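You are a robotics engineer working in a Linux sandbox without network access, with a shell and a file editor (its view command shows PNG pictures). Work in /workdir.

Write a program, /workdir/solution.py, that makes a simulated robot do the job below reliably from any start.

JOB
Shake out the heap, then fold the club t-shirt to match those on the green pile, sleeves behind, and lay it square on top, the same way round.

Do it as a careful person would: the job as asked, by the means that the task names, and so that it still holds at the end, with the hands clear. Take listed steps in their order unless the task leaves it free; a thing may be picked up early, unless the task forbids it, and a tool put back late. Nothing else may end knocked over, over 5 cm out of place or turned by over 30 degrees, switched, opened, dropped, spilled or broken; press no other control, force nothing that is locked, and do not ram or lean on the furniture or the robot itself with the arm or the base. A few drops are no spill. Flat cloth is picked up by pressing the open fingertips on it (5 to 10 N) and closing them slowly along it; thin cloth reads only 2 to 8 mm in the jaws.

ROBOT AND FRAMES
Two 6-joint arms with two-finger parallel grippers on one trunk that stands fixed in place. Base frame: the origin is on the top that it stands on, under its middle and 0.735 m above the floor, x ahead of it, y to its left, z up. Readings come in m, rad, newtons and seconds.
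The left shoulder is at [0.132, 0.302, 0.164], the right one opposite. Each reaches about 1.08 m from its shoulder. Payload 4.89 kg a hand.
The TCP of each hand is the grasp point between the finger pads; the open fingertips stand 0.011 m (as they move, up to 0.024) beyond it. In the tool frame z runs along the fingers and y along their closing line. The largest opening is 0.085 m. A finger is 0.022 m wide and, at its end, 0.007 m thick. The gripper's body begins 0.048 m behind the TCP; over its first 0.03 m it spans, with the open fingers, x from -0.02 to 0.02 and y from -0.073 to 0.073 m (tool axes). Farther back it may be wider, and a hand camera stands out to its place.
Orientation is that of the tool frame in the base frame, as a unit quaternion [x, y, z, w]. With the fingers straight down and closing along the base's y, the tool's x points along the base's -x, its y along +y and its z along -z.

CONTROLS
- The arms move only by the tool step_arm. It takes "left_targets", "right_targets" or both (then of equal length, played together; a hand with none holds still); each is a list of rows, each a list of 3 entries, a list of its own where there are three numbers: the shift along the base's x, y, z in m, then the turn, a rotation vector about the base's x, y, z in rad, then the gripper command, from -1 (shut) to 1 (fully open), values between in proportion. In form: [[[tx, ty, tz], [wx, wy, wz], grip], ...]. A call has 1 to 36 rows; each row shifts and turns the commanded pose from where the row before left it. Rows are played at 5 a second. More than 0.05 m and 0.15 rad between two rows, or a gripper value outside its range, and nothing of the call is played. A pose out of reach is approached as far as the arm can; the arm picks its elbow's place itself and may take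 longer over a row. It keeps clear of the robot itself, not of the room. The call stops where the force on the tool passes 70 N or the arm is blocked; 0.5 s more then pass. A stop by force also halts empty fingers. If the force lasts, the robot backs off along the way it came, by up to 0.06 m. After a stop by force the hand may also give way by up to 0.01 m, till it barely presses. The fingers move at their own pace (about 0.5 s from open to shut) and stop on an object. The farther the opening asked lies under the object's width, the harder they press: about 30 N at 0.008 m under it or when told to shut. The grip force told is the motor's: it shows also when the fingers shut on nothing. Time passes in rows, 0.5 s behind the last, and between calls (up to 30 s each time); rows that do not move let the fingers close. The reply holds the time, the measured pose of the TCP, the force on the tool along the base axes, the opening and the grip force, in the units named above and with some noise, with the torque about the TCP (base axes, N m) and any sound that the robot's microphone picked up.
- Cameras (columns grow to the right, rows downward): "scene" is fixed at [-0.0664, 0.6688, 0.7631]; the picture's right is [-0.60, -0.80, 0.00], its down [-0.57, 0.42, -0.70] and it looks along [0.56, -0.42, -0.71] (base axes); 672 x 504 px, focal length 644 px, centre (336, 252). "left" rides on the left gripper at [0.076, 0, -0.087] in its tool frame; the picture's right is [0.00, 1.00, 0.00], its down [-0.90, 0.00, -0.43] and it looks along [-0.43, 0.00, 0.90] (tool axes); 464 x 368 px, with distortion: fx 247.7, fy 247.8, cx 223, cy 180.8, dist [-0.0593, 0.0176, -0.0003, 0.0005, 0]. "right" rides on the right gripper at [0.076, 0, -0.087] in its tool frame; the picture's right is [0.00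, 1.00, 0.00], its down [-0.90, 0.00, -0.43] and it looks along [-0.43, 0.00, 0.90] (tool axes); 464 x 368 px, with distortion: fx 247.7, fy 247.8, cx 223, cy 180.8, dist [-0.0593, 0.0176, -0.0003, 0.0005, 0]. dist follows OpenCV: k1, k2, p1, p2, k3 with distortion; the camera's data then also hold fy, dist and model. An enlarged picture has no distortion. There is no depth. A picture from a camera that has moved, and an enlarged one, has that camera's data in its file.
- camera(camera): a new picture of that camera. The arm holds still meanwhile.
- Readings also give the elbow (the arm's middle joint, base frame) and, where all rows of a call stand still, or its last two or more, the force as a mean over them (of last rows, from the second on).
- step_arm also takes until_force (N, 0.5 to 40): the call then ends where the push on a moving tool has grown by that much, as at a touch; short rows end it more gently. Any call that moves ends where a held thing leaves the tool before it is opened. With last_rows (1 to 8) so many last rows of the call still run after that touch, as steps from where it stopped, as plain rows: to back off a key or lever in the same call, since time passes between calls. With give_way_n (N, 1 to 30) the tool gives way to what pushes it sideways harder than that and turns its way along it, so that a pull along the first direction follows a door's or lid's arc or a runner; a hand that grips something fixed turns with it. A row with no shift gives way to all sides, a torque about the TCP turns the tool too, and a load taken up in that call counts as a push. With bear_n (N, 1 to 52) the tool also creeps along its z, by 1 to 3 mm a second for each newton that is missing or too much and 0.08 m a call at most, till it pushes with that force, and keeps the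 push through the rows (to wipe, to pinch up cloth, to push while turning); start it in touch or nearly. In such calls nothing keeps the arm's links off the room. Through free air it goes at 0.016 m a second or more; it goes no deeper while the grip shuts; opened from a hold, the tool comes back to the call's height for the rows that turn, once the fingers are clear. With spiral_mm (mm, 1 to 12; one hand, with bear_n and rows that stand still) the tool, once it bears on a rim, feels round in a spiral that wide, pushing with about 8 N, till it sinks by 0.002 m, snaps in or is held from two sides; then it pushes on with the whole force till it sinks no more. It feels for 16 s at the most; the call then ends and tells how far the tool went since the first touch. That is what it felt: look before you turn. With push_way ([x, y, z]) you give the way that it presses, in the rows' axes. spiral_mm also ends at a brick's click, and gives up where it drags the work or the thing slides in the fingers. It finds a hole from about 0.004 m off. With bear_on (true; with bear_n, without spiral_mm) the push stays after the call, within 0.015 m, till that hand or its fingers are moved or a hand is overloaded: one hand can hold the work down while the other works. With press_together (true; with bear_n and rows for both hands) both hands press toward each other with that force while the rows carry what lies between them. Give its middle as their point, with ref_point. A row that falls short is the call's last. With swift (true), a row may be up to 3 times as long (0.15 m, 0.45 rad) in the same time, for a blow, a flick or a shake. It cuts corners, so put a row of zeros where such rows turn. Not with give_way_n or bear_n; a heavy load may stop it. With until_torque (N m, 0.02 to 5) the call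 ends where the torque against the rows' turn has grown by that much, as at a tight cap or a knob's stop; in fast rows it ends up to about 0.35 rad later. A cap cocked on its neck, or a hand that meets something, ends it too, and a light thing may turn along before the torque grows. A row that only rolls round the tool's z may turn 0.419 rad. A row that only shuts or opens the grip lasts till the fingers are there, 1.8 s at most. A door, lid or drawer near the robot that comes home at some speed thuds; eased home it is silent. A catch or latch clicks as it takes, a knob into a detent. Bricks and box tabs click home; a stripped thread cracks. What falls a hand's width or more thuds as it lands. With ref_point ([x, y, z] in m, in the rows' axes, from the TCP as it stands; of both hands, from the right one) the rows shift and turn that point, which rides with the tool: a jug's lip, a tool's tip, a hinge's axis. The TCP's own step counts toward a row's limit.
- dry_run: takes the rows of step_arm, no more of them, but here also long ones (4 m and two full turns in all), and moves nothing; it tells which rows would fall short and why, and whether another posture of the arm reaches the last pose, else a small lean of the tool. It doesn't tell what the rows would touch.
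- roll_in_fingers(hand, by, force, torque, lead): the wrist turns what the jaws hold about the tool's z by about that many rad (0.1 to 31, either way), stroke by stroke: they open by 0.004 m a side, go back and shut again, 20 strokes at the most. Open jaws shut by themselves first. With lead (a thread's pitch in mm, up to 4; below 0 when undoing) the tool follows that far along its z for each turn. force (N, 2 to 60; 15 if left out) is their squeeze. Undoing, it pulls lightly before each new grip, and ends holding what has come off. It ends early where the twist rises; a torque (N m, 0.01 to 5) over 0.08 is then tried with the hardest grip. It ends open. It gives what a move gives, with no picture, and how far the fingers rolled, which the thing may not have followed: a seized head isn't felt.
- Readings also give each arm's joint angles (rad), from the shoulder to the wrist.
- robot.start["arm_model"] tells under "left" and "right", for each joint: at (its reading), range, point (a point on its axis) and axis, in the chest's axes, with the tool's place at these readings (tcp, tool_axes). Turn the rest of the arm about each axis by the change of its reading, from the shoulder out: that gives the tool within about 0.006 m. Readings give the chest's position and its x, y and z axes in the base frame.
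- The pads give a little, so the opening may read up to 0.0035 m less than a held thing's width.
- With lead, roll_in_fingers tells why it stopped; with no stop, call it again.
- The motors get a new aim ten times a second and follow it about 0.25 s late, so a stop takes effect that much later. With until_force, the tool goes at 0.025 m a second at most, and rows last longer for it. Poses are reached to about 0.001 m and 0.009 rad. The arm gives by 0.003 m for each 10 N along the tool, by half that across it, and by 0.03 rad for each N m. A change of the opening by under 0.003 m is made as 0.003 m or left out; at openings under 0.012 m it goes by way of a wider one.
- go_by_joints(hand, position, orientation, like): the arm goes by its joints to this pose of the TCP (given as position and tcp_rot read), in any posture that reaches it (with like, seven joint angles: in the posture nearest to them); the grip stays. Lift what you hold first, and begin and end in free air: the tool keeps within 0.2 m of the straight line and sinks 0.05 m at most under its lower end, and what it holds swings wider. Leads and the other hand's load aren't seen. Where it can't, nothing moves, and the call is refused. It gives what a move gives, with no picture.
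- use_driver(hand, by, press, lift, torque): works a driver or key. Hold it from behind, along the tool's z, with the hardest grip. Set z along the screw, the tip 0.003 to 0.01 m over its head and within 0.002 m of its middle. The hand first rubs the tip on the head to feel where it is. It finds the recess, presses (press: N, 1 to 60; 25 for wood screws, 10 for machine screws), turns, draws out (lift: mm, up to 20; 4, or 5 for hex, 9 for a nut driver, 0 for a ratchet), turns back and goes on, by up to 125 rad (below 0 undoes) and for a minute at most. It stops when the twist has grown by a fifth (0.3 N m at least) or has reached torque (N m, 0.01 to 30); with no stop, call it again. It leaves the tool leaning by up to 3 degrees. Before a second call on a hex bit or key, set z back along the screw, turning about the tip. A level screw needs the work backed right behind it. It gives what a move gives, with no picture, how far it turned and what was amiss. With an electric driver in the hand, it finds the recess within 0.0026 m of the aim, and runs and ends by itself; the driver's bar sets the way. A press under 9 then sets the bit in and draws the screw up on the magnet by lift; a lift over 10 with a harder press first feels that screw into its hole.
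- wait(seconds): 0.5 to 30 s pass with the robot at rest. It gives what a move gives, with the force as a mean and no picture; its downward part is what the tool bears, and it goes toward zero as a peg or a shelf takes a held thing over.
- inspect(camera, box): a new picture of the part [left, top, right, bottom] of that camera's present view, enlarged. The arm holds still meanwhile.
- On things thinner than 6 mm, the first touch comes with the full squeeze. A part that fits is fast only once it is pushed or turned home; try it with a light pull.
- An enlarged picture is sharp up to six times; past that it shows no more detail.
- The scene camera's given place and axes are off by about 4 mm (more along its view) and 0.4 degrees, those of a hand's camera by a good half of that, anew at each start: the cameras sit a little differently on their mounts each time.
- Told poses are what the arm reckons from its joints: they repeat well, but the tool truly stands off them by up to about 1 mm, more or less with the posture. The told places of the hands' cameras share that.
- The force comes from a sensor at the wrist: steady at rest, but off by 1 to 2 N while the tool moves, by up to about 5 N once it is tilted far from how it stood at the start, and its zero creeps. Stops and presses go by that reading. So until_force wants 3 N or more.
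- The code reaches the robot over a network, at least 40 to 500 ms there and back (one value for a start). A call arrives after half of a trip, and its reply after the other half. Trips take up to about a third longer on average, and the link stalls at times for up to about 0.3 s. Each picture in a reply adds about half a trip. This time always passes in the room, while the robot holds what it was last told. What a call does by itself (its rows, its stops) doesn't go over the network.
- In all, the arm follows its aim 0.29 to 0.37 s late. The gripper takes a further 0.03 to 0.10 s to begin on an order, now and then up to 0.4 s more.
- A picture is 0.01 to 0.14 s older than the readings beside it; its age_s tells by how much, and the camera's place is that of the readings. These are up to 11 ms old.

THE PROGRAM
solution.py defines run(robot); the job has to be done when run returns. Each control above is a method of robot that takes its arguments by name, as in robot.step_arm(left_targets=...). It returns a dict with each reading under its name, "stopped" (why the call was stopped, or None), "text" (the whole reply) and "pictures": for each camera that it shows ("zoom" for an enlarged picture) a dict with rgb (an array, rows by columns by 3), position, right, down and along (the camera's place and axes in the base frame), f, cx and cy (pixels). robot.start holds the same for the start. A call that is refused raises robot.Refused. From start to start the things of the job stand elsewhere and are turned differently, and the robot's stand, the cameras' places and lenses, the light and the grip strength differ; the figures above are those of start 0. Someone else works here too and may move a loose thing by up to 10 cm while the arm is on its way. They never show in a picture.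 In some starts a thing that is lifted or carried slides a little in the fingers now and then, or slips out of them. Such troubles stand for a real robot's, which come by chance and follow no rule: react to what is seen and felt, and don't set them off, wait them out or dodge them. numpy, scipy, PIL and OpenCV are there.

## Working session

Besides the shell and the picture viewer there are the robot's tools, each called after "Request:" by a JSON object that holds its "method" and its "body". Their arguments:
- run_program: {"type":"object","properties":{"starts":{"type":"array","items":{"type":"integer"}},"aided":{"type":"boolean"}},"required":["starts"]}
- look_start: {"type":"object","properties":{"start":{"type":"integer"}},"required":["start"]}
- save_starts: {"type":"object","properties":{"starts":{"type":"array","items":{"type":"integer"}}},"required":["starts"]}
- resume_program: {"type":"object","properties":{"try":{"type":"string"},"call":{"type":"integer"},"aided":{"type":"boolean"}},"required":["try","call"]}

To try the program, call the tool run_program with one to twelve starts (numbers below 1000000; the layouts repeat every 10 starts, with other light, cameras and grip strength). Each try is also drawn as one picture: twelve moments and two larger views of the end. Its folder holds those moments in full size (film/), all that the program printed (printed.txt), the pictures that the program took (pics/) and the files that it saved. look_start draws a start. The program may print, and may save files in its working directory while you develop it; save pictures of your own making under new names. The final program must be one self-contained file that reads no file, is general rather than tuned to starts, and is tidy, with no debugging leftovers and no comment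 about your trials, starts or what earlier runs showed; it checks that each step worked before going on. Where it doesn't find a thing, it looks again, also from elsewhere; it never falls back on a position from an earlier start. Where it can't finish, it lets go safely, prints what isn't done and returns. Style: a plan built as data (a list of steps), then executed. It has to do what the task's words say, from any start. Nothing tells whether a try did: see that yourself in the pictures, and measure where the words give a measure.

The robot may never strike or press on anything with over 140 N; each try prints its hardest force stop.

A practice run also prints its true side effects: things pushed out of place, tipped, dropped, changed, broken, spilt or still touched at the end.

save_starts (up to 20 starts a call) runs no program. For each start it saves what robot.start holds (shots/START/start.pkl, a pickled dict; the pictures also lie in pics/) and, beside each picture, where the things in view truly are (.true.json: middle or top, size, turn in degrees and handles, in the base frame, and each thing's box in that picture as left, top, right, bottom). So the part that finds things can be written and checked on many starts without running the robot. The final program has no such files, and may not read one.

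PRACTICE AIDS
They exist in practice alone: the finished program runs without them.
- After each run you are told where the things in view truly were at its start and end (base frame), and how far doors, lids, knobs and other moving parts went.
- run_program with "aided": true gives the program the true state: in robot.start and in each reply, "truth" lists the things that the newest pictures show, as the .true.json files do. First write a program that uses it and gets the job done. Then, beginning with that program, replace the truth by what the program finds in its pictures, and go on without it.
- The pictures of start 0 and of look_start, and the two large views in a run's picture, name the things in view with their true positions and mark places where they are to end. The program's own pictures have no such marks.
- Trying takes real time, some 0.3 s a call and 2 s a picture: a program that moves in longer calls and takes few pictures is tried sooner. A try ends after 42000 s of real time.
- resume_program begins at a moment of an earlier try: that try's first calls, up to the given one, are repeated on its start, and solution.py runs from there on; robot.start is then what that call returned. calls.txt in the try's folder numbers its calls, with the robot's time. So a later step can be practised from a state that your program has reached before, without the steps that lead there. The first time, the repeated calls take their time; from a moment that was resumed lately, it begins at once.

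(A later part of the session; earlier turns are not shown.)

View /workdir/m.png

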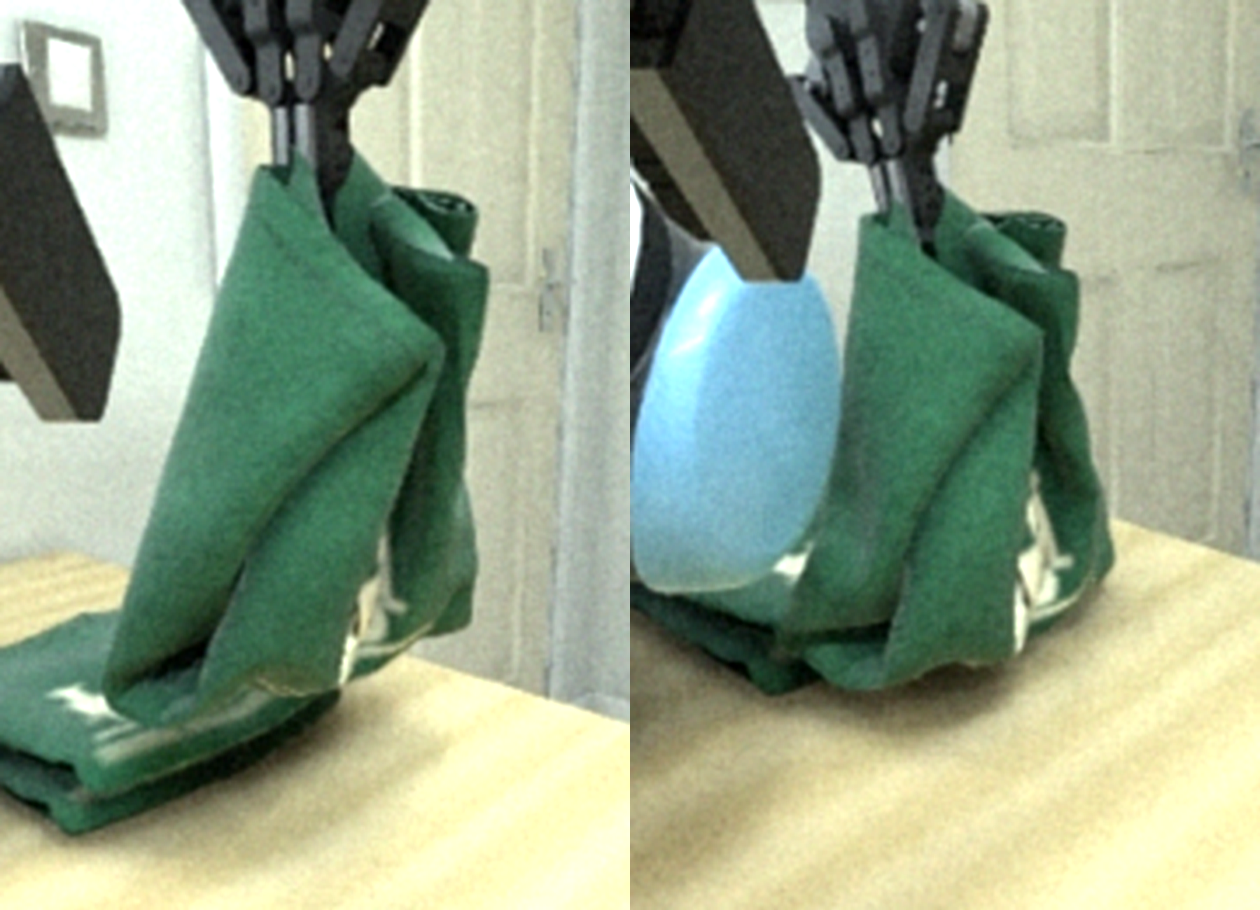

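```bash
cd /workdir; ls; ls dev runs; wc -l dev/*.py solution.py
```

```text
dev
m.png
m1.png
pics
runs
shots
solution.py
start0
dev:
__pycache__
core.py
exp009.py
kin.py
lib.py
mk.sh
mock.py
mont.py
prim.py
s2.py
search_half.py
steps.py
top.py
tops.py
vis.py

runs:
002_start1
003_start7
004_start7
005_start7
006_start0
006_start1
006_start10
006_start11
006_start2
006_start3
006_start4
006_start5
006_start6
006_start7
006_start8
006_start9
007_start0
007_start1
007_start3
007_start5
007_start8
007_start9
008_start0
008_start1
008_start3
008_start4
008_start5
008_start8
009_start0
009_start1
009_start3
009_start4
009_start5
009_start8
010_start0
010_start17
011_start0
011_start1
011_start3
011_start4
011_start5
011_start8
012_start0
013_start0
014_start0
  137 dev/core.py
    8 dev/exp009.py
   58 dev/kin.py
  125 dev/lib.py
   56 dev/mock.py
   13 dev/mont.py
   60 dev/prim.py
  109 dev/s2.py
   25 dev/search_half.py
  160 dev/steps.py
   11 dev/top.py
   19 dev/tops.py
   38 dev/vis.py
   20 solution.py
  839 total
```

```bash
cd /workdir; cat dev/core.py; cat solution.py
```

```text
import numpy as np, cv2, time, pickle, os
from scipy import ndimage as ndi
from scipy.spatial.transform import Rotation as Rot
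from lib import log, r3, start_no, project, rays, on_plane, tri, Count
from vis import green, blobs, outline, tips

HANDS = ('left', 'right')
SIDE = {'left': 1, 'right': -1}
OTHER = {'left': 'right', 'right': 'left'}
BASE = {'left': np.array([0.06, 0.42]), 'right': np.array([0.06, -0.42])}
DOWN = Rot.from_quat([0, 1, 0, 0])
UP = np.array([0.0, 0.0, 1.0])
STILL = np.zeros(3)
OPEN, SHUT = 0.085, 0.0
WINDOW_X = -0.328
SHELF_CORNER = np.array([-0.255, -0.56])

def unit(v):
    v = np.asarray(v, float)
    return v / max(np.linalg.norm(v), 1e-9)
def wrap(a, period=360): return (a + period / 2) % period - period / 2
def ang(v): return np.degrees(np.arctan2(v[1], v[0]))
def dirv(a): return np.array([np.cos(np.radians(a)), np.sin(np.radians(a))])
def norm(v): return float(np.linalg.norm(v))

def heading(hand, p):
    d = np.asarray(p, float)[:2] - BASE[hand]
    return ang(d) + SIDE[hand] * np.degrees(np.arcsin(min(1, 0.133 / norm(d))))

def pose(p, yaw, lean=(0, 0), opening=SHUT):
    return np.array([*p, yaw, *lean, opening], float)

def rotation(q):
    return Rot.from_rotvec(np.radians([-q[5], q[4], 0])) * Rot.from_euler('z', q[3], degrees=True) * DOWN

def fingers(q): return rotation(q).apply(UP)

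def changed(q, by=(0, 0, 0), z=None, opening=None):
    q = q.copy(); q[:3] += by
    if z is not None: q[2] = z
    if opening is not None: q[6] = opening
    return q

def read_pose(hand, reply, opening):
    p, turn = np.array(reply[hand + '_position']), Rot.from_quat(reply[hand + '_tcp_rot'])
    back = -turn.apply(UP)
    lean = np.degrees(np.arccos(np.clip(back[2], -1, 1))) * unit(back[:2])
    yaw = ang(-(Rot.from_rotvec(np.radians([lean[1], -lean[0], 0])) * turn).apply([1, 0, 0]))
    ahead = heading(hand, p + 0.242 * back)
    return pose(p, ahead + wrap(yaw - ahead), lean, opening)

def elbow_room(hand, q):
    """The elbow's distance from the window and the shelves, and the way the arm points."""
    along = fingers(q); wrist = q[:3] - 0.242 * along
    out = np.r_[dirv(heading(hand, wrist)), 0]; across = np.cross(UP, out)
    joint = wrist - 0.1 * unit(np.cross(along, across)) - np.r_[BASE[hand], 0.164]
    reach = np.hypot(joint @ out, joint[2])
    rise = np.arctan2(joint[2], joint @ out) + np.arccos(np.clip((0.027 + reach ** 2) / (0.85 * reach), -1, 1))
    ends = BASE[hand] + 0.425 * np.cos(rise) * out[:2] - SIDE[hand] * np.outer([0, 0.147], across[:2])
    shelves = np.linalg.norm(np.maximum(ends - SHELF_CORNER, 0), axis=1)
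    return min(ends[:, 0].min() - WINDOW_X, shelves.min()), out[:2]

def made_safe(hand, q):
    """The pose with the wrist leant off the arm's own base and the elbow off the window."""
    q = q.copy(); away = q[:2] - BASE[hand]
    least = (0.25 - norm(away)) * 260 - 600 * max(0, q[2] - 0.2)
    q[4:6] += max(0, least - q[4:6] @ unit(away)) * unit(away)
    for _ in range(60):
        room, out = elbow_room(hand, q)
        if room > 0.125: break
        q[4:6] += out
    while q[0] - 0.242 * fingers(q)[0] < WINDOW_X + 0.10 and q[4] < 40: q[4] += 1
    return q

def jaw_yaw(hand, p, closing, prefer=None):
    near = heading(hand, p) if prefer is None else prefer
    return near + wrap(closing - 90 - near, 180)

def pointing(hand, p, tilt=0, opening=SHUT, turn=0):
    yaw = heading(hand, p) + turn
    return pose(p, yaw, -tilt * dirv(yaw), opening)

def camera_pose(place, yaw, pitch):
    q = pose(place, yaw, (25.5 - pitch) * dirv(yaw), OPEN)
    return changed(q, -rotation(q).apply([0.076, 0, -0.087]))

def tip_length(opening): return np.sqrt(0.0572 ** 2 - (opening / 2 - 0.005) ** 2) - 0.0332

class Rig:
    def __init__(s, robot):
        s.r = Count(robot); st = robot.start
        if 'left_position' not in st: st = s.r.wait(seconds=0.5)
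        s.at = {h: read_pose(h, st, st[h + '_opening'] if st[h + '_opening'] > 0.012 else SHUT) for h in HANDS}
        s.last = st; s.truth = st.get('truth'); s.t0 = time.time()
    def rows(s, rows, tag='rows', **options):
        targets = {h + '_targets': [[list(map(float, a)), list(map(float, w)), float(np.clip(2 * o / OPEN - 1, -1, 1))] for a, w, o in v] for h, v in rows.items()}
        s.last = r = s.r.step_arm(**targets, **options); s.truth = r.get('truth')
        for h, v in rows.items(): s.at[h] = read_pose(h, r, v[-1][2])
        log(f"[c{s.r.n} {time.time()-s.t0:.0f}s {r['time_s']}] {tag}", 'STOP ' + str(r['stopped'])[:90] if r['stopped'] else '', *[f"{h[0]}:{r3(s.at[h][:3])}{np.round(s.at[h][3:6]).astype(int).tolist()} F{r[h+'_contact_force']} o{r[h+'_opening']}".replace(', ', ',').replace('0.', '.') for h in rows])
        return r
    def move(s, *stations, step=0.046, tag='move', **options):
        """Each station gives a pose for one hand or both; the hands pass them together."""
        hands = [h for h in HANDS if any(h in st for st in stations)]
        now = {h: s.at[h] for h in hands}; sent = dict(now); rows = {h: [] for h in hands}
        for station in stations:
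            goal = {h: station.get(h, now[h]) for h in hands}
            t = np.linspace(0, 1, 101)[1:]
            fine = {h: [made_safe(h, now[h] + k * (goal[h] - now[h])) for k in t] for h in hands}
            for h in hands:
                gap = sent[h] - made_safe(h, now[h])
                fine[h] = [sent[h]] + [q + gap * (1 - k) for q, k in zip(fine[h], t)]
            cost = np.max([np.maximum(np.linalg.norm(np.diff(np.array(f)[:, :3], axis=0), axis=1) / step,
                                      [(rotation(b) * rotation(a).inv()).magnitude() / 0.14 for a, b in zip(f, f[1:])]) for f in fine.values()], axis=0)
            cost = np.r_[0, np.cumsum(cost + 1e-6)]; n = int(np.ceil(cost[-1]))
            for k in np.interp(cost[-1] * np.arange(1, n + 1) / n, cost, np.arange(101)):
                for h in hands:
                    i = min(int(k), 99); q = fine[h][i] + (k - i) * (fine[h][i + 1] - fine[h][i])
                    rows[h].append((q[:3] - sent[h][:3], (rotation(q) * rotation(sent[h]).inv()).as_rotvec(), q[6])); sent[h] = q
            now = goal
        for i in range(0, len(rows[hands[0]]), 36):
            r = s.rows({h: v[i:i + 36] for h, v in rows.items()}, tag, **options)
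            if r['stopped']:
                if 'blocked' in r['stopped']: raise RuntimeError('blocked')
                break
        for h in hands:
            e = norm(s.at[h][:3] - sent[h][:3]); a = (rotation(s.at[h]) * rotation(sent[h]).inv()).magnitude()
            if e > 0.005 or a > 0.05: log('   SHORT', h, round(e, 3), round(a, 3), [t[:200] for t in r['text'].split('\n') if 'row' in t])
        return r
    def each(s, hands, **change): return {h: changed(s.at[h], **change) for h in hands}
    def pic(s, cam):
        r = s.r.camera(camera=cam); s.truth = r.get('truth'); s.tell('pic ' + cam); return r['pictures'][cam]
    def tell(s, tag=''):
        t = s.shirt()
        log('   ', tag, *([str(t.get(k)).replace(', ', ',').replace('0.', '.') for k in ('own_corners', 'neck', 'lies_open', 'top_z')] if t else []))
    def shirt(s):
        for t in s.truth or []:
            if 'club' in t['name']: return t
import sys; sys.path.insert(0,'/workdir/dev')
from s2 import *
def run(robot):
    b=Rig(robot); fake(b,[[.404,.141],[.113,.161],[-.031,-.21],[.464,-.217]]); MOCK=os.environ.get('START')
    if MOCK: b.move({h:top_pose(h) for h in HANDS})
    if not b.shirt(): b.pic('left')
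    flip(b,corners(b)); top_pics(b,'near')
    o,eu,ev=far_fold(b,corners(b)); P=top_pics(b,'far')
    if not MOCK:
        pts=mask_points(P); c,a,w,l=box(pts,ang(ev)); v=(pts-c)@dirv(a); hem=pts[v<v.min()+0.05].mean(0); ev=unit(pts[v>v.max()-0.12].mean(0)-hem); eu=np.array([ev[1],-ev[0]]); eu*=np.sign(eu[0])
        o=hem+ev*np.percentile((pts-hem)@ev,0.4); log('strip',r3(o),ang(ev))
    half_fold(b,o,eu,ev); P=top_pics(b,'half')
    c,a,w,l=(o+0.27*ev,ang(ev),0.21,0.24) if MOCK else box(mask_points(P),ang(ev))
    slide(b,'right',c,a,np.array([0.305,0.04]),0); P=top_pics(b,'turned')
    c,a,w,l=(np.array([0.305,0.04]),0,0.21,0.24) if MOCK else box(mask_points(P),0)
    pc,fw=pile(b); b.move(dict(left=pose([0.36,0.5,0.38],30,(10,0),OPEN)))
    y=edge_take(b,c,a,l); flip_carry(b,y,pc,fw,length=l)
    b.move(dict(left=pose([0.05,0.74,0.3],60,(0,0),OPEN)),dict(left=pose([0.14,0.72,0.30],10,(25,0),OPEN))); b.pic('left')
    b.move(dict(left=pose([0.28,0.68,0.16],0,(55,0),OPEN))); b.pic('left')
    print('real',round(time.time()-b.t0),'calls',b.r.n)
```

```bash
cd /workdir; cat dev/s2.py
```

```text
from steps import *
def tipped(h,p,yaw,lean=(0,0),opening=SHUT):
    q=made_safe(h,pose(p,yaw,lean,opening)); return changed(q,-tip_length(max(opening,0.01))*fingers(q))
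def tip_of(q): return q[:3]+0.024*fingers(q)
def grab(b,G,force=7,n=5,z=0.003,high=0.14):
    """G: hand -> dict(at: inner finger's place, out, op, yaw, lean)"""
    low={h:tipped(h,[*(g['at']+g['out']*g['op']/2),z+0.005],g['yaw'],g.get('lean',(0,0)),g['op']) for h,g in G.items()}
    b.move(*([{h:changed(q,z=high) for h,q in low.items()}] if high else []),{h:changed(q,(0,0,0.03)) for h,q in low.items()},low,tag='down')
    b.rows({h:[(STILL,STILL,g['op'])]*3+[(np.r_[-g['out']*g['op']/2,0]/n,STILL,g['op']*(1-(i+1)/n)) for i in range(n)] for h,g in G.items()},'press',bear_n=force)
    b.tell('pinched')
def arc(b,G,end,lean=45,lift=0.6,zend=0.012,drag=0,tag='fold',lean0=None):
    way=[]
    for t in np.linspace(0,1,13)[0 if drag else 1:]:
        s={}
        for h,g in G.items():
            a=g['at']+g['out']*drag; d=(end[h]+g['out']*drag-a)/2; l0=np.array(g.get('lean0',g.get('lean',(0,0))),float); l1=np.array(g.get('lean',(0,0)))-g['out']*g.get('end',lean)
            s[h]=tipped(h,[*(a+d*(1-np.cos(np.pi*t))),0.006+max(lift*norm(d),0.025)*np.sin(np.pi*t)+zend*t],g['yaw'],l0+(l1-l0)*t)
        way.append(s)
    b.move(*way,tag=tag,step=0.035); b.tell(tag)
def sweep(b,away,far,o=0.04,high=0.11):
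    st=[]
    for k,z,op in ((o/4,0,o/2),(o/2,-0.004,o),(o/2,-0.004,o),(o/2+far/2,-0.004,o),(o/2+far,-0.002,o),(o/2+far+0.005,0.02,o),(o/2+far,high,o)):
        st.append({h:changed(b.at[h],np.r_[k*a,z],opening=op) for h,a in away.items()})
    b.move(*st,tag='sweep')
def release(b,away,o=0.04,back=0.035,high=0.11):
    st=[]
    for k,z in ((0,0),(0,0),(0,0),(0.6,0.004),(1,0.02),(1.2,high)):
        st.append({h:changed(b.at[h],np.r_[k*back*a,z]-k*0.02*fingers(b.at[h]),opening=o) for h,a in away.items()})
    b.move(*st,tag='letgo')
W=0.345; L=0.478
FH,FS=0.097,0.11
def landing(u,v): return 2*(FH+(FS-FH)*v/L)-u+0.008
def flip(b,C,mh=0.029,ms=0.042):
    o,eu,ev,_=frame_of(C); out=eu*np.sign(eu[0]); k=int(C[1][0]>C[0][0]); hh='left' if ev[1]<0 else 'right'; hs=OTHER[hh]
    ev=unit(unit(C[3-k]-C[k])*0.39-0.0885*out); out=np.array([ev[1],-ev[0]]); out*=np.sign(out[0])
    G={hh:dict(at=C[k]-mh*out+0.014*ev,out=out,op=mh+0.007),hs:dict(at=C[3-k]-ms*out,out=out,op=ms+0.007)}
    for h,g in G.items(): g['yaw']=jaw_yaw(h,g['at'],ang(out),-90*SIDE[h])
    grab(b,G)
    w=0.377; c=(G['left']['at']+G['right']['at'])/2
    b.move(b.each(HANDS,by=(-0.02,0,0.1)),two(w-0.01,0.38,0.35,0),two(w+0.015)); b.tell('up')
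    shake(b,HANDS,(0.08,0,-0.05),2,1,1)
    s=-SIDE[hh]; ev=dirv(s*100); eu=dirv(s*10); th=np.array([0.118,-0.165*s]); U={hh:W/2-mh-0.012,hs:SPAN/2-ms+0.006}; V={hh:0.014,hs:0.378}; o=th+U[hh]*eu-0.014*ev
    G={h:dict(at=o-U[h]*eu+V[h]*ev,out=-eu,yaw=s*9-90*SIDE[h],lean0=-8*eu*(h==hs)) for h in HANDS}
    b.move(two(w,0.54,0.5,0),two(w,0.54,0.10,0),two(w,0.45,0.06,0),{h:tipped(h,[*g['at'],0.008],g['yaw'],g['lean0']) for h,g in G.items()},tag='lay'); b.tell('laid')
    m={hh:mh,hs:ms}; E={hh:W/2,hs:SPAN/2}
    arc(b,G,{h:o-(landing(E[h],V[h])+m[h]-0.003*(h==hs))*eu+V[h]*ev for h in HANDS},lean=30)
    release(b,{h:eu for h in HANDS})
    fake(b,[o-W/2*eu,o+W/2*eu,o+SPAN/2*eu+VS*ev,o-SPAN/2*eu+VS*ev]); return hh
def far_frame(C,k):
    ev=unit(C[3-k]-C[k]); a=ang(ev); a+=np.sign(a)*13.1; ev=dirv(a); eu=np.array([ev[1],-ev[0]]); eu*=np.sign(eu[0])
    return C[k]-W/2*eu,eu,ev
def far_fold(b,C,mh=0.029,ms=0.036,lean=0):
    k=int(C[1][0]>C[0][0]); o,eu,ev=far_frame(C,k); hh='left' if ev[1]<0 else 'right'; hs=OTHER[hh]; log('frame',r3(o),ang(ev))
    G={hh:dict(at=C[k]-mh*eu+0.014*ev,out=eu,op=mh+0.007),hs:dict(at=C[3-k]-ms*eu,out=eu,op=ms+0.007)}
    for h,g in G.items(): g['yaw']=jaw_yaw(h,g['at'],ang(eu),-90*SIDE[h])
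    grab(b,G)
    arc(b,G,{hh:o+(landing(W/2,0)+mh)*eu+0.014*ev,hs:o+(landing(SPAN/2,VS)+ms)*eu+VS*ev},lean=lean)
    sweep(b,{h:-eu for h in HANDS},0.03)
    return o,eu,ev
def half_fold(b,o,eu,ev,m=0.032,ve=0.462,drag=0.09,lean=0):
    hh='left' if ev[1]<0 else 'right'; hs=OTHER[hh]
    G={hh:dict(at=o+0.07*eu+m*ev,out=-ev,op=m+0.008,lean=22*eu),hs:dict(at=o-0.07*eu+m*ev,out=-ev,op=m+0.008,lean=-5*eu)}
    for h,g in G.items(): g['yaw']=jaw_yaw(h,g['at'],ang(ev),-180*SIDE[h])
    grab(b,G,z=0.006)
    arc(b,G,{h:g['at']+(ve-2*m)*ev for h,g in G.items()},lean=lean,zend=0.016,drag=drag,tag='half')
    sweep(b,{h:ev for h in HANDS},0.03)
    b.move({hh:top_pose(hh)},tag='top')

from tops import comp
def mask_points(P,res=0.002):
    im=comp(P,res=res); m=blobs(green(im))[0]; return np.argwhere(m)*res+[-0.15,-0.42]
def box(pts,toward):
    (c,(w,l),a)=cv2.minAreaRect(pts.astype('f4')); a=toward+wrap(a-toward,90); ev=dirv(a); eu=dirv(a-90)
    u=np.percentile(pts@eu,[1,99]); v=np.percentile(pts@ev,[0.5,99.5]); log('box',round(a),r3(u),r3(v),'size',r3([u[1]-u[0],v[1]-v[0]]))
    return u.mean()*eu+v.mean()*ev,a,u[1]-u[0],v[1]-v[0]
def slide(b,h,c,a,c2,a2,between=None,force=5,lean=(0,0),lift=True,across=90,op=0.08):
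    yaw=jaw_yaw(h,c,a+across,heading(h,c)-(a2-a)/2); q=tipped(h,[*c,0.013],yaw,lean,op)
    b.move({h:changed(q,z=0.15)},{h:q},tag='down')
    b.rows({h:[(STILL,STILL,op)]*5},'bear',bear_n=force); b.tell('borne')
    if between: between()
    n=int(max(norm(c2-c)/0.015,abs(a2-a)/6))+1; t=tip_of(b.at[h])[:2]
    b.rows({h:[(np.r_[(c2-c)/n,0],(0,0,np.radians(a2-a)/n),op)]*n},'slide',bear_n=force); b.tell('slid')
    if lift: b.move(b.each([h],by=(0,0,0.1)))
EDGE=0.467
def edge_take(b,c,a,l,over=0.05,op=0.07):
    y=0.04; q=pose([EDGE+0.004+tip_length(op),y,op/2-0.012],90,(90,0),op)
    come=lambda: b.move(dict(left=pose([0.5,y+0.15,0.3],70,(55,0),op)),dict(left=changed(q,(0.025,0,0.09))),dict(left=changed(q,(0.015,0,0))),dict(left=q),tag='edge')
    slide(b,'right',c,a,np.array([EDGE+over-l/2,y]),0,come,lean=(0,-20),lift=False,across=0,op=0.05)
    b.pic('left'); b.pic('scene')
    g=changed(q,(0.024-tip_length(op),0,0),z=0.005,opening=SHUT)
    b.move(*[dict(left=q+(g-q)*t) for t in (0.25,0.5,0.75,1,1)],tag='grip'); b.tell('gripped')
    b.move(b.each(['right'],by=(0,-0.02,0.045)),b.each(['right'],by=(0,-0.15,0.08)),dict(right=pose([0.36,-0.2,0.3],30,(0,0),OPEN)))
    return y
def zoom(b,p=None,cam='scene',r=110):
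    pic=b.r.start.get('pictures',{}).get('scene') or b.pic('scene')
def flip_carry(b,y,pc,fw,depth=0.045,length=0.24):
    R=length-depth; f=np.array([EDGE-R+0.02,y]); way=[]
    for th in (15,30,45,60,75):
        way.append(tipped('left',[f[0]+R*np.cos(np.radians(th))+0.01,y,R*np.sin(np.radians(th))+0.012],90,(90-th,0)))
    z=R+0.085; yaw=90+ang(fw)
    way+=[tipped('left',[0.34,y+0.03,z],90),tipped('left',[0.36,0.5,z],90),tipped('left',[*(pc+0.17*fw),z],yaw)]
    b.move(*[dict(left=q) for q in way],tag='carry'); b.tell('hung'); b.move(dict(right=camera_pose([0.50,0.36,0.25],128,72))); b.pic('right')
    end=pc-fw*(0.122-depth+0.005); way=[]
    for d,zz,ln in ((0.16,R+0.02,0),(0.11,R+0.015,12),(0.04,R-0.03,24),(-0.03,0.10,30)):
        way.append(tipped('left',[*(pc+d*fw),zz],yaw,-ln*fw))
    way.append(tipped('left',[*end,0.058],yaw,-30*fw))
    b.move(*[dict(left=q) for q in way],tag='drape',step=0.03); b.tell('draped'); b.pic('right')
    q=b.at['left']; zt=fingers(q); up=np.r_[fw*np.cos(np.radians(30)),np.sin(np.radians(30))]; o=changed(q,0.01*up,opening=0.022)
    b.move(dict(left=o),dict(left=o),dict(left=o),dict(left=changed(o,np.r_[-0.03*fw,0.025])),dict(left=changed(o,np.r_[-0.04*fw,0.11])),tag='letgo',step=0.025); b.tell('left'); b.pic('right'); b.move(dict(right=top_pose('right')))
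```

```bash
cd /workdir; cat dev/steps.py
```

```text
from core import *
from prim import lowest
W,L,SPAN,VS=0.355,0.49,0.532,0.38
HOLD=np.array([0.42,0.22,0.83])
def hang_pose(h,roll=140):
    q=pointing(h,HOLD*[1,SIDE[h],1],52); q[3]-=roll*SIDE[h]; return q
def view_pose(h,z=0.36):
    c=HOLD*[1,-SIDE[h],0]+[0,0,z]; q=pointing(h,c,70,OPEN,-18*SIDE[h]); return changed(q,-0.2*fingers(q))
def top_pose(h): return camera_pose([0.40,0.17*SIDE[h],0.5],0,-9)
def two(w,x=0.33,z=0.58,tilt=10):
    return {h:pose([x,SIDE[h]*w/2,z],-90*SIDE[h],(0,tilt*SIDE[h])) for h in HANDS}
def pinch(b,spots,shift=None,force=7,n=5,z=0.003,high=0.16):
    """spots: hand -> pose at the table with the opening to use"""
    low={h:changed(q,z=(tip_length(q[6])+0.001)*np.cos(np.radians(norm(made_safe(h,q)[4:6])))+z+0.004) for h,q in spots.items()}
    b.move(*([{h:changed(q,z=high) for h,q in spots.items()}] if high else []),{h:changed(q,(0,0,0.03)) for h,q in low.items()},low,tag='down')
    sh=shift or {}
    b.rows({h:[(STILL,STILL,q[6])]*3+[(np.r_[sh.get(h,(0,0)),0]/n,STILL,q[6]*(1-(i+1)/n)) for i in range(n)] for h,q in spots.items()},'press',bear_n=force)
    b.tell('pinched')
def shake(b,hands,amp=(0,0,-0.12),n=2,k=1,rest=1):
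    a=np.array(amp,float)
    b.rows({h:([(a,STILL,0)]*k+[(STILL,STILL,0)]*rest+[(-a,STILL,0)]*k+[(STILL,STILL,0)]*rest)*n for h in hands},'shake',swift=True)
def take_lowest(b,h,tilt=70,up=0.016,tries=2):
    top=b.at[OTHER[h]][:3]
    a=lowest(b.pic(h),top); q=pointing(h,a[0],tilt,OPEN); zt=fingers(q)
    b.move({h:changed(q,-0.12*zt-[0,0,0.02])})
    c=lowest(b.pic(h),top); x,e=tri([a[1],c[1]],[a[2],c[2]]); log('    tip',r3(a[0]),r3(c[0]),r3(x),round(e,4))
    x=c[1]+c[2]*((x-c[1])@c[2])
    if e>0.004 or np.linalg.norm((x-top)[:2])>0.1: log('    doubtful tip')
    q[:3]=x+[0,0,up]; g=changed(q,0.002*zt,opening=SHUT)
    b.move({h:changed(q,-0.06*zt)},{h:changed(q,0.002*zt)},{h:g},{h:g},step=0.035,tag='take')
    b.tell('taken')
    if not 0.001<b.last[h+'_opening']<0.012 and tries:
        b.move({h:q},{h:q},{h:changed(q,-0.1*zt)},{h:view_pose(h)}); b.r.wait(seconds=2); return take_lowest(b,h,tries=tries-1)
    return norm(q[:3]-top)
def top_pics(b,tag):
    b.move({h:top_pose(h) for h in HANDS},tag='top')
    P=[b.pic(h) for h in HANDS]
    pickle.dump((P,b.shirt()),open(f'top_{b.r.n:03d}_{tag}.pkl','wb'))
    return P
def let_go(b,away,o=0.03,high=0.12):
    b.move(*[{h:changed(b.at[h],np.r_[d*a,z],opening=o) for h,a in away.items()} for d,z in ((0,0),(0,0),(0.012,0.015),(0.025,0.05),(0.025,high))],tag='letgo')
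def fake(b,c):
    if os.environ.get('START'): b.r.raw.fake=[r3([*p,0]) for p in c]
def corners(b): return np.array(b.shirt()['own_corners'])[:,:2]
def heap(b,v):
    b.move(dict(left=pose([0.33,0.50,0.35],0,(25,0),OPEN),right=view_pose('right')))
    p=b.pic('left'); bl=min(blobs(green(p['rgb'])),key=lambda k:norm(outline(p,k).mean(0)-[0.3,0.45]))
    T,c=tips(outline(p,bl,0.01))
    _,_,t,d=[t for t in T if norm(t[2]-BASE['left'])>0.24][0]; d=unit(d+unit(t-c)); g=t-0.018*d
    pinch(b,dict(left=pose([*g,0],jaw_yaw('left',g,ang(d)+90),opening=0.06)),z=0.006,high=0.11)
    b.move(b.each(['left'],by=(0,0,0.15)),dict(left=pointing('left',[0.37,0.3,0.5])),dict(left=hang_pose('left',0)))
    b.tell('hung')
    if v['shake']=='z': shake(b,['left'],(0.04,-0.01,-0.14),3,2,0)
    if v['shake']=='x': shake(b,['left'],(0.07,0,-0.02),3,2,0); b.r.wait(seconds=1.5)
    if v['shake']=='y': shake(b,['left'],(0.03,-0.1,-0.06),3,1,0); b.r.wait(seconds=1)
def swap(b,h):
    o=OTHER[h]
    pn=pointing(h,[0.38,0.06*SIDE[h],0.58],25); pn[3]-=50*SIDE[h]; po=pointing(o,[0.38,0.2*SIDE[o],0.44],15); op=changed(po,opening=OPEN)
    b.move({o:po,h:pn},{o:op},{o:op},{o:changed(op,(0,0.03*SIDE[o],-0.03)),h:changed((pn+hang_pose(h))/2)},{o:view_pose(o),h:hang_pose(h)},tag='swap')
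def stretch(b,D,most=0.605):
    S=two(D-0.02)
    b.move({h:changed((S[h]+b.at[h])/2,(0,SIDE[h]*0.03,0)) for h in HANDS},S)
    b.rows({h:[((0,SIDE[h]*0.005,0),STILL,0)]*int(np.clip((most+0.02-D)/0.01,1,36)) for h in HANDS},'stretch',until_force=3)
    w=b.at['left'][1]-b.at['right'][1]-0.012; log('w',round(w,3)); return w
def diagonal(b):
    h='right'
    for k in range(4):
        D=take_lowest(b,h); log('D',round(D,3))
        if os.environ.get('START'): b.r.raw.hang+=0.045
        if k:
            w=stretch(b,D)
            if w>0.53 or k==3: break
        swap(b,h); h=OTHER[h]
    b.move(two(w)); shake(b,HANDS,(0.08,0,-0.05),2,1,1); b.tell('shaken')
    pl=np.array([-0.075,0.21]); u=dirv(132); pr=pl-w*u; way=[two(w,0.54,0.45,0),two(w,0.54,0.10,0),two(w,0.45,0.06,0)]
    for a,c in ((100,(0.33,-0.02)),(118,(0.21,-0.04)),(132,(pr+pl)/2)):
        way.append({h:pose([*(np.array(c)+SIDE[h]*w/2*dirv(a)),0.04],a-90-90*SIDE[h]) for h in HANDS})
    b.move(*way,tag='lay'); b.tell('laid')
    let_go(b,{h:SIDE[h]*u for h in HANDS})
    n=dirv(42); fake(b,[pl,pl-0.25*u+0.22*n,pr,pl-0.16*u+0.32*n] if start_no()%2 else [pr,pr+0.25*u+0.22*n,pl,pr+0.16*u+0.32*n])
def side_lay(b,hem,sleeve,dh,ds):
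    """hem, sleeve: corner places; dh, ds their outward bisectors"""
    G={'hem':hem-0.02*dh,'sleeve':sleeve-0.02*ds}; line=hem-sleeve
    hh='left' if line@dirv(90+35*np.sign(hem[1]+sleeve[1]))>0 else 'right'; P={hh:G['hem'],OTHER[hh]:G['sleeve']}; Dn={hh:dh,OTHER[hh]:ds}
    a=90+wrap(ang(P['left']-P['right'])-90); log('side',hh,'has hem',round(a))
    Y={}
    for h in HANDS:
        n=heading(h,P[h]); Y[h]=n+np.clip(a-90-90*SIDE[h]-n,-168,168)
    pinch(b,{h:pose([*P[h],0],Y[h],opening=0.045) for h in HANDS})
    d=norm(P['left']-P['right']); c=(P['left']+P['right'])/2
    b.move(b.each(HANDS,by=(0,0,0.1)),{h:pose([*((c+[0.36,0])/2+SIDE[h]*d/2*dirv((a+90)/2)),0.33],(Y[h]-90*SIDE[h])/2) for h in HANDS},two(0.34)); b.tell('up')
    w=stretch(b,0.36,0.42); b.move(two(w))
    shake(b,HANDS,(0.08,0,-0.05),2,1,1); b.pic('scene')
    s=-SIDE[hh]; ev=dirv(s*99); eu=dirv(s*9); c=np.array([0.104,-0.17*s])
    E={hh:c+0.014*eu+0.014*ev}; E[OTHER[hh]]=E[hh]+w*unit(-0.081*eu+0.366*ev); a=ang(E['left']-E['right'])
    b.move(two(w,0.54,0.5,0),two(w,0.54,0.10,0),two(w,0.45,0.06,0),{h:pose([*E[h],0.035],a-90-90*SIDE[h]) for h in HANDS},tag='lay'); b.tell('laid')
    let_go(b,{h:unit(-eu+0.5*SIDE[h]*s*ev) for h in HANDS})
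    C=[c,c+W*eu,c+(W+0.088)*eu+VS*ev,c-0.088*eu+VS*ev]
    fake(b,C if s>0 else [C[1],C[0],C[3],C[2]])
def frame_of(C):
    o=(C[0]+C[1])/2; ev=unit((C[2]+C[3])/2-o); eu=np.array([ev[1],-ev[0]])
    return o,eu,ev,(C[1]-C[0])@eu>0
def fold(b,G,out,d,o,lean=30,lift=0.8,zend=0.012,prefer=None,apart=None,drag=0):
    """G: inner finger places, out: outward direction, d: their distances from the fold line"""
    prefer=prefer or dict(left=-50,right=50); apart=apart or {h:np.zeros(2) for h in G}
    Y={h:jaw_yaw(h,G[h],ang(out),prefer[h]) for h in G}
    pinch(b,{h:pose([*(G[h]+out*o/2),0],Y[h],apart[h],o) for h in G},{h:-out*o/2 for h in G})
    way=[]; G={h:G[h]+out*drag for h in G}
    for t in np.linspace(0,1,13)[0 if drag else 1:]:
        th=np.pi*t; s={}
        for h in G:
            q=made_safe(h,pose([*(G[h]-out*d[h]*(1-np.cos(th))),0.003+lift*d[h]*np.sin(th)+zend*t],Y[h],apart[h]-out*lean*t))
            s[h]=changed(q,-0.024*fingers(q))
        way.append(s)
    b.move(*way,tag='fold',step=0.035); b.pic('scene')
    let_go(b,{h:-out for h in G},0.025)
def flat(b,v):
    heap(b,v); diagonal(b); top_pics(b,'diag')
    C=corners(b); k=0 if norm(C[0]-C[2])>norm(C[1]-C[3]) else 1
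    hem,far,sl=C[k],C[k+2],C[3-k]; u=unit(far-hem); n=unit(sl-hem-u*((sl-hem)@u))
    k=unit(sl-hem); side_lay(b,hem,sl,-1.2*unit(u*np.cos(0.35)+n*np.sin(0.35)),1.1*unit(-u+k*(u@k)))
    for again in range(2):
        top_pics(b,'flat'); C=corners(b); o,eu,ev,down=frame_of(C); log('face down',down)
        if down or again: break
        k=int(C[1][0]>C[0][0]); out=eu*np.sign(eu[0])
        side_lay(b,C[k],np.r_[min(C[3-k][0],0.465),C[3-k][1]],unit(out-ev),1.1*out)
    return C
def sides(b,C,op,F=0.105):
    o,eu,ev,down=frame_of(C); hh='left' if ev[1]<0 else 'right'; hs=OTHER[hh]
    for sx in (-1,1):
        out=eu*np.sign(eu[0])*sx; k=int((C[1]-C[0])@out>0); sl=C[3-k]
        G={hh:C[k]-out*(0.008+op)+0.016*ev,hs:sl-out*(0.016+op+max(0,sl[0]-0.47))}
        fold(b,G,out,{h:(G[h]-o)@out-F for h in HANDS},op); top_pics(b,'side')
def half(b,C,mode,op=0.04):
    o,eu,ev,down=frame_of(C); ex=eu*np.sign(eu[0]); vf=L-0.244-0.006; vg=0.008+op
    hh='left' if ev[1]<0 else 'right'; hs=OTHER[hh]
    if mode==1: fold(b,{hs:o+vg*ev},-ev,{hs:vf-vg},op,prefer={hs:0},lift=0.6,zend=0.025,lean=8,drag=0.10)
    else: fold(b,{hh:o+0.078*ex+vg*ev,hs:o-0.078*ex+vg*ev},-ev,{h:vf-vg for h in HANDS},op,prefer=dict(left=0,right=0),apart={hh:22*ex,hs:-5*ex},lift=0.6,zend=0.025,lean=8,drag=0.10)
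    b.move({hh:top_pose(hh)},tag='top')
    top_pics(b,'half')
    return C-0.10*ev
def pile(b):
    b.move(dict(left=pose([0.36,0.5,0.38],10,(20,0),OPEN)),dict(left=pose([0.14,0.72,0.30],10,(25,0),OPEN)))
    p=b.pic('left'); pickle.dump((p,b.truth),open(f'pile_{b.r.n:03d}.pkl','wb'))
    T=[t for t in b.truth if 'folded' in t['name']]
    if not T: return np.array([0.0,0.66]),dirv(5)
    t=max(T,key=lambda t:t['centre'][2]); return np.array(t['centre'][:2]),dirv(t['yaw']-90)
def carry(b,C,op=0.06,over=0.008):
    o,eu,ev,down=frame_of(C); h='left'
    pc,fw=pile(b)
    b.move(dict(left=pose([0.36,0.5,0.38],0,(10,0),OPEN),right=pointing('right',[0.46,-0.1,0.6],0,OPEN)))
    inner=o+(L+over-op)*ev; y=heading(h,inner)+wrap(ang(ev)+90-heading(h,inner)); turn=ang(fw)+90-y
    log('carry yaw',y,turn)
    pinch(b,{h:pose([*(inner+ev*op/2),0],y,opening=op)},{h:-ev*op/2},z=0.012)
    top=inner-0.16*ev; g=pc-fw*(0.122-op+0.025); z=0.31
    way=[pose([*(inner-0.04*ev),0.13],y),pose([*top,z-0.04],y),pose([0.38,max(top[1],0.25),z],y+turn*0.3),pose([0.36,0.55,z],y+turn*0.7),pose([*(pc+0.2*fw),z],y+turn)]
    b.move(*[{h:q} for q in way],tag='carry'); b.pic('scene')
    way=[pose([*(pc+0.17*fw),0.25],y+turn),pose([*(pc+0.10*fw),0.2],y+turn),pose([*(pc-0.0*fw),0.14],y+turn,-10*fw),pose([*g,0.078],y+turn,-20*fw)]
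    b.move(*[{h:q} for q in way],tag='drape',step=0.03); b.pic('scene')
    let_go(b,{h:-fw},0.04); pile(b)
```

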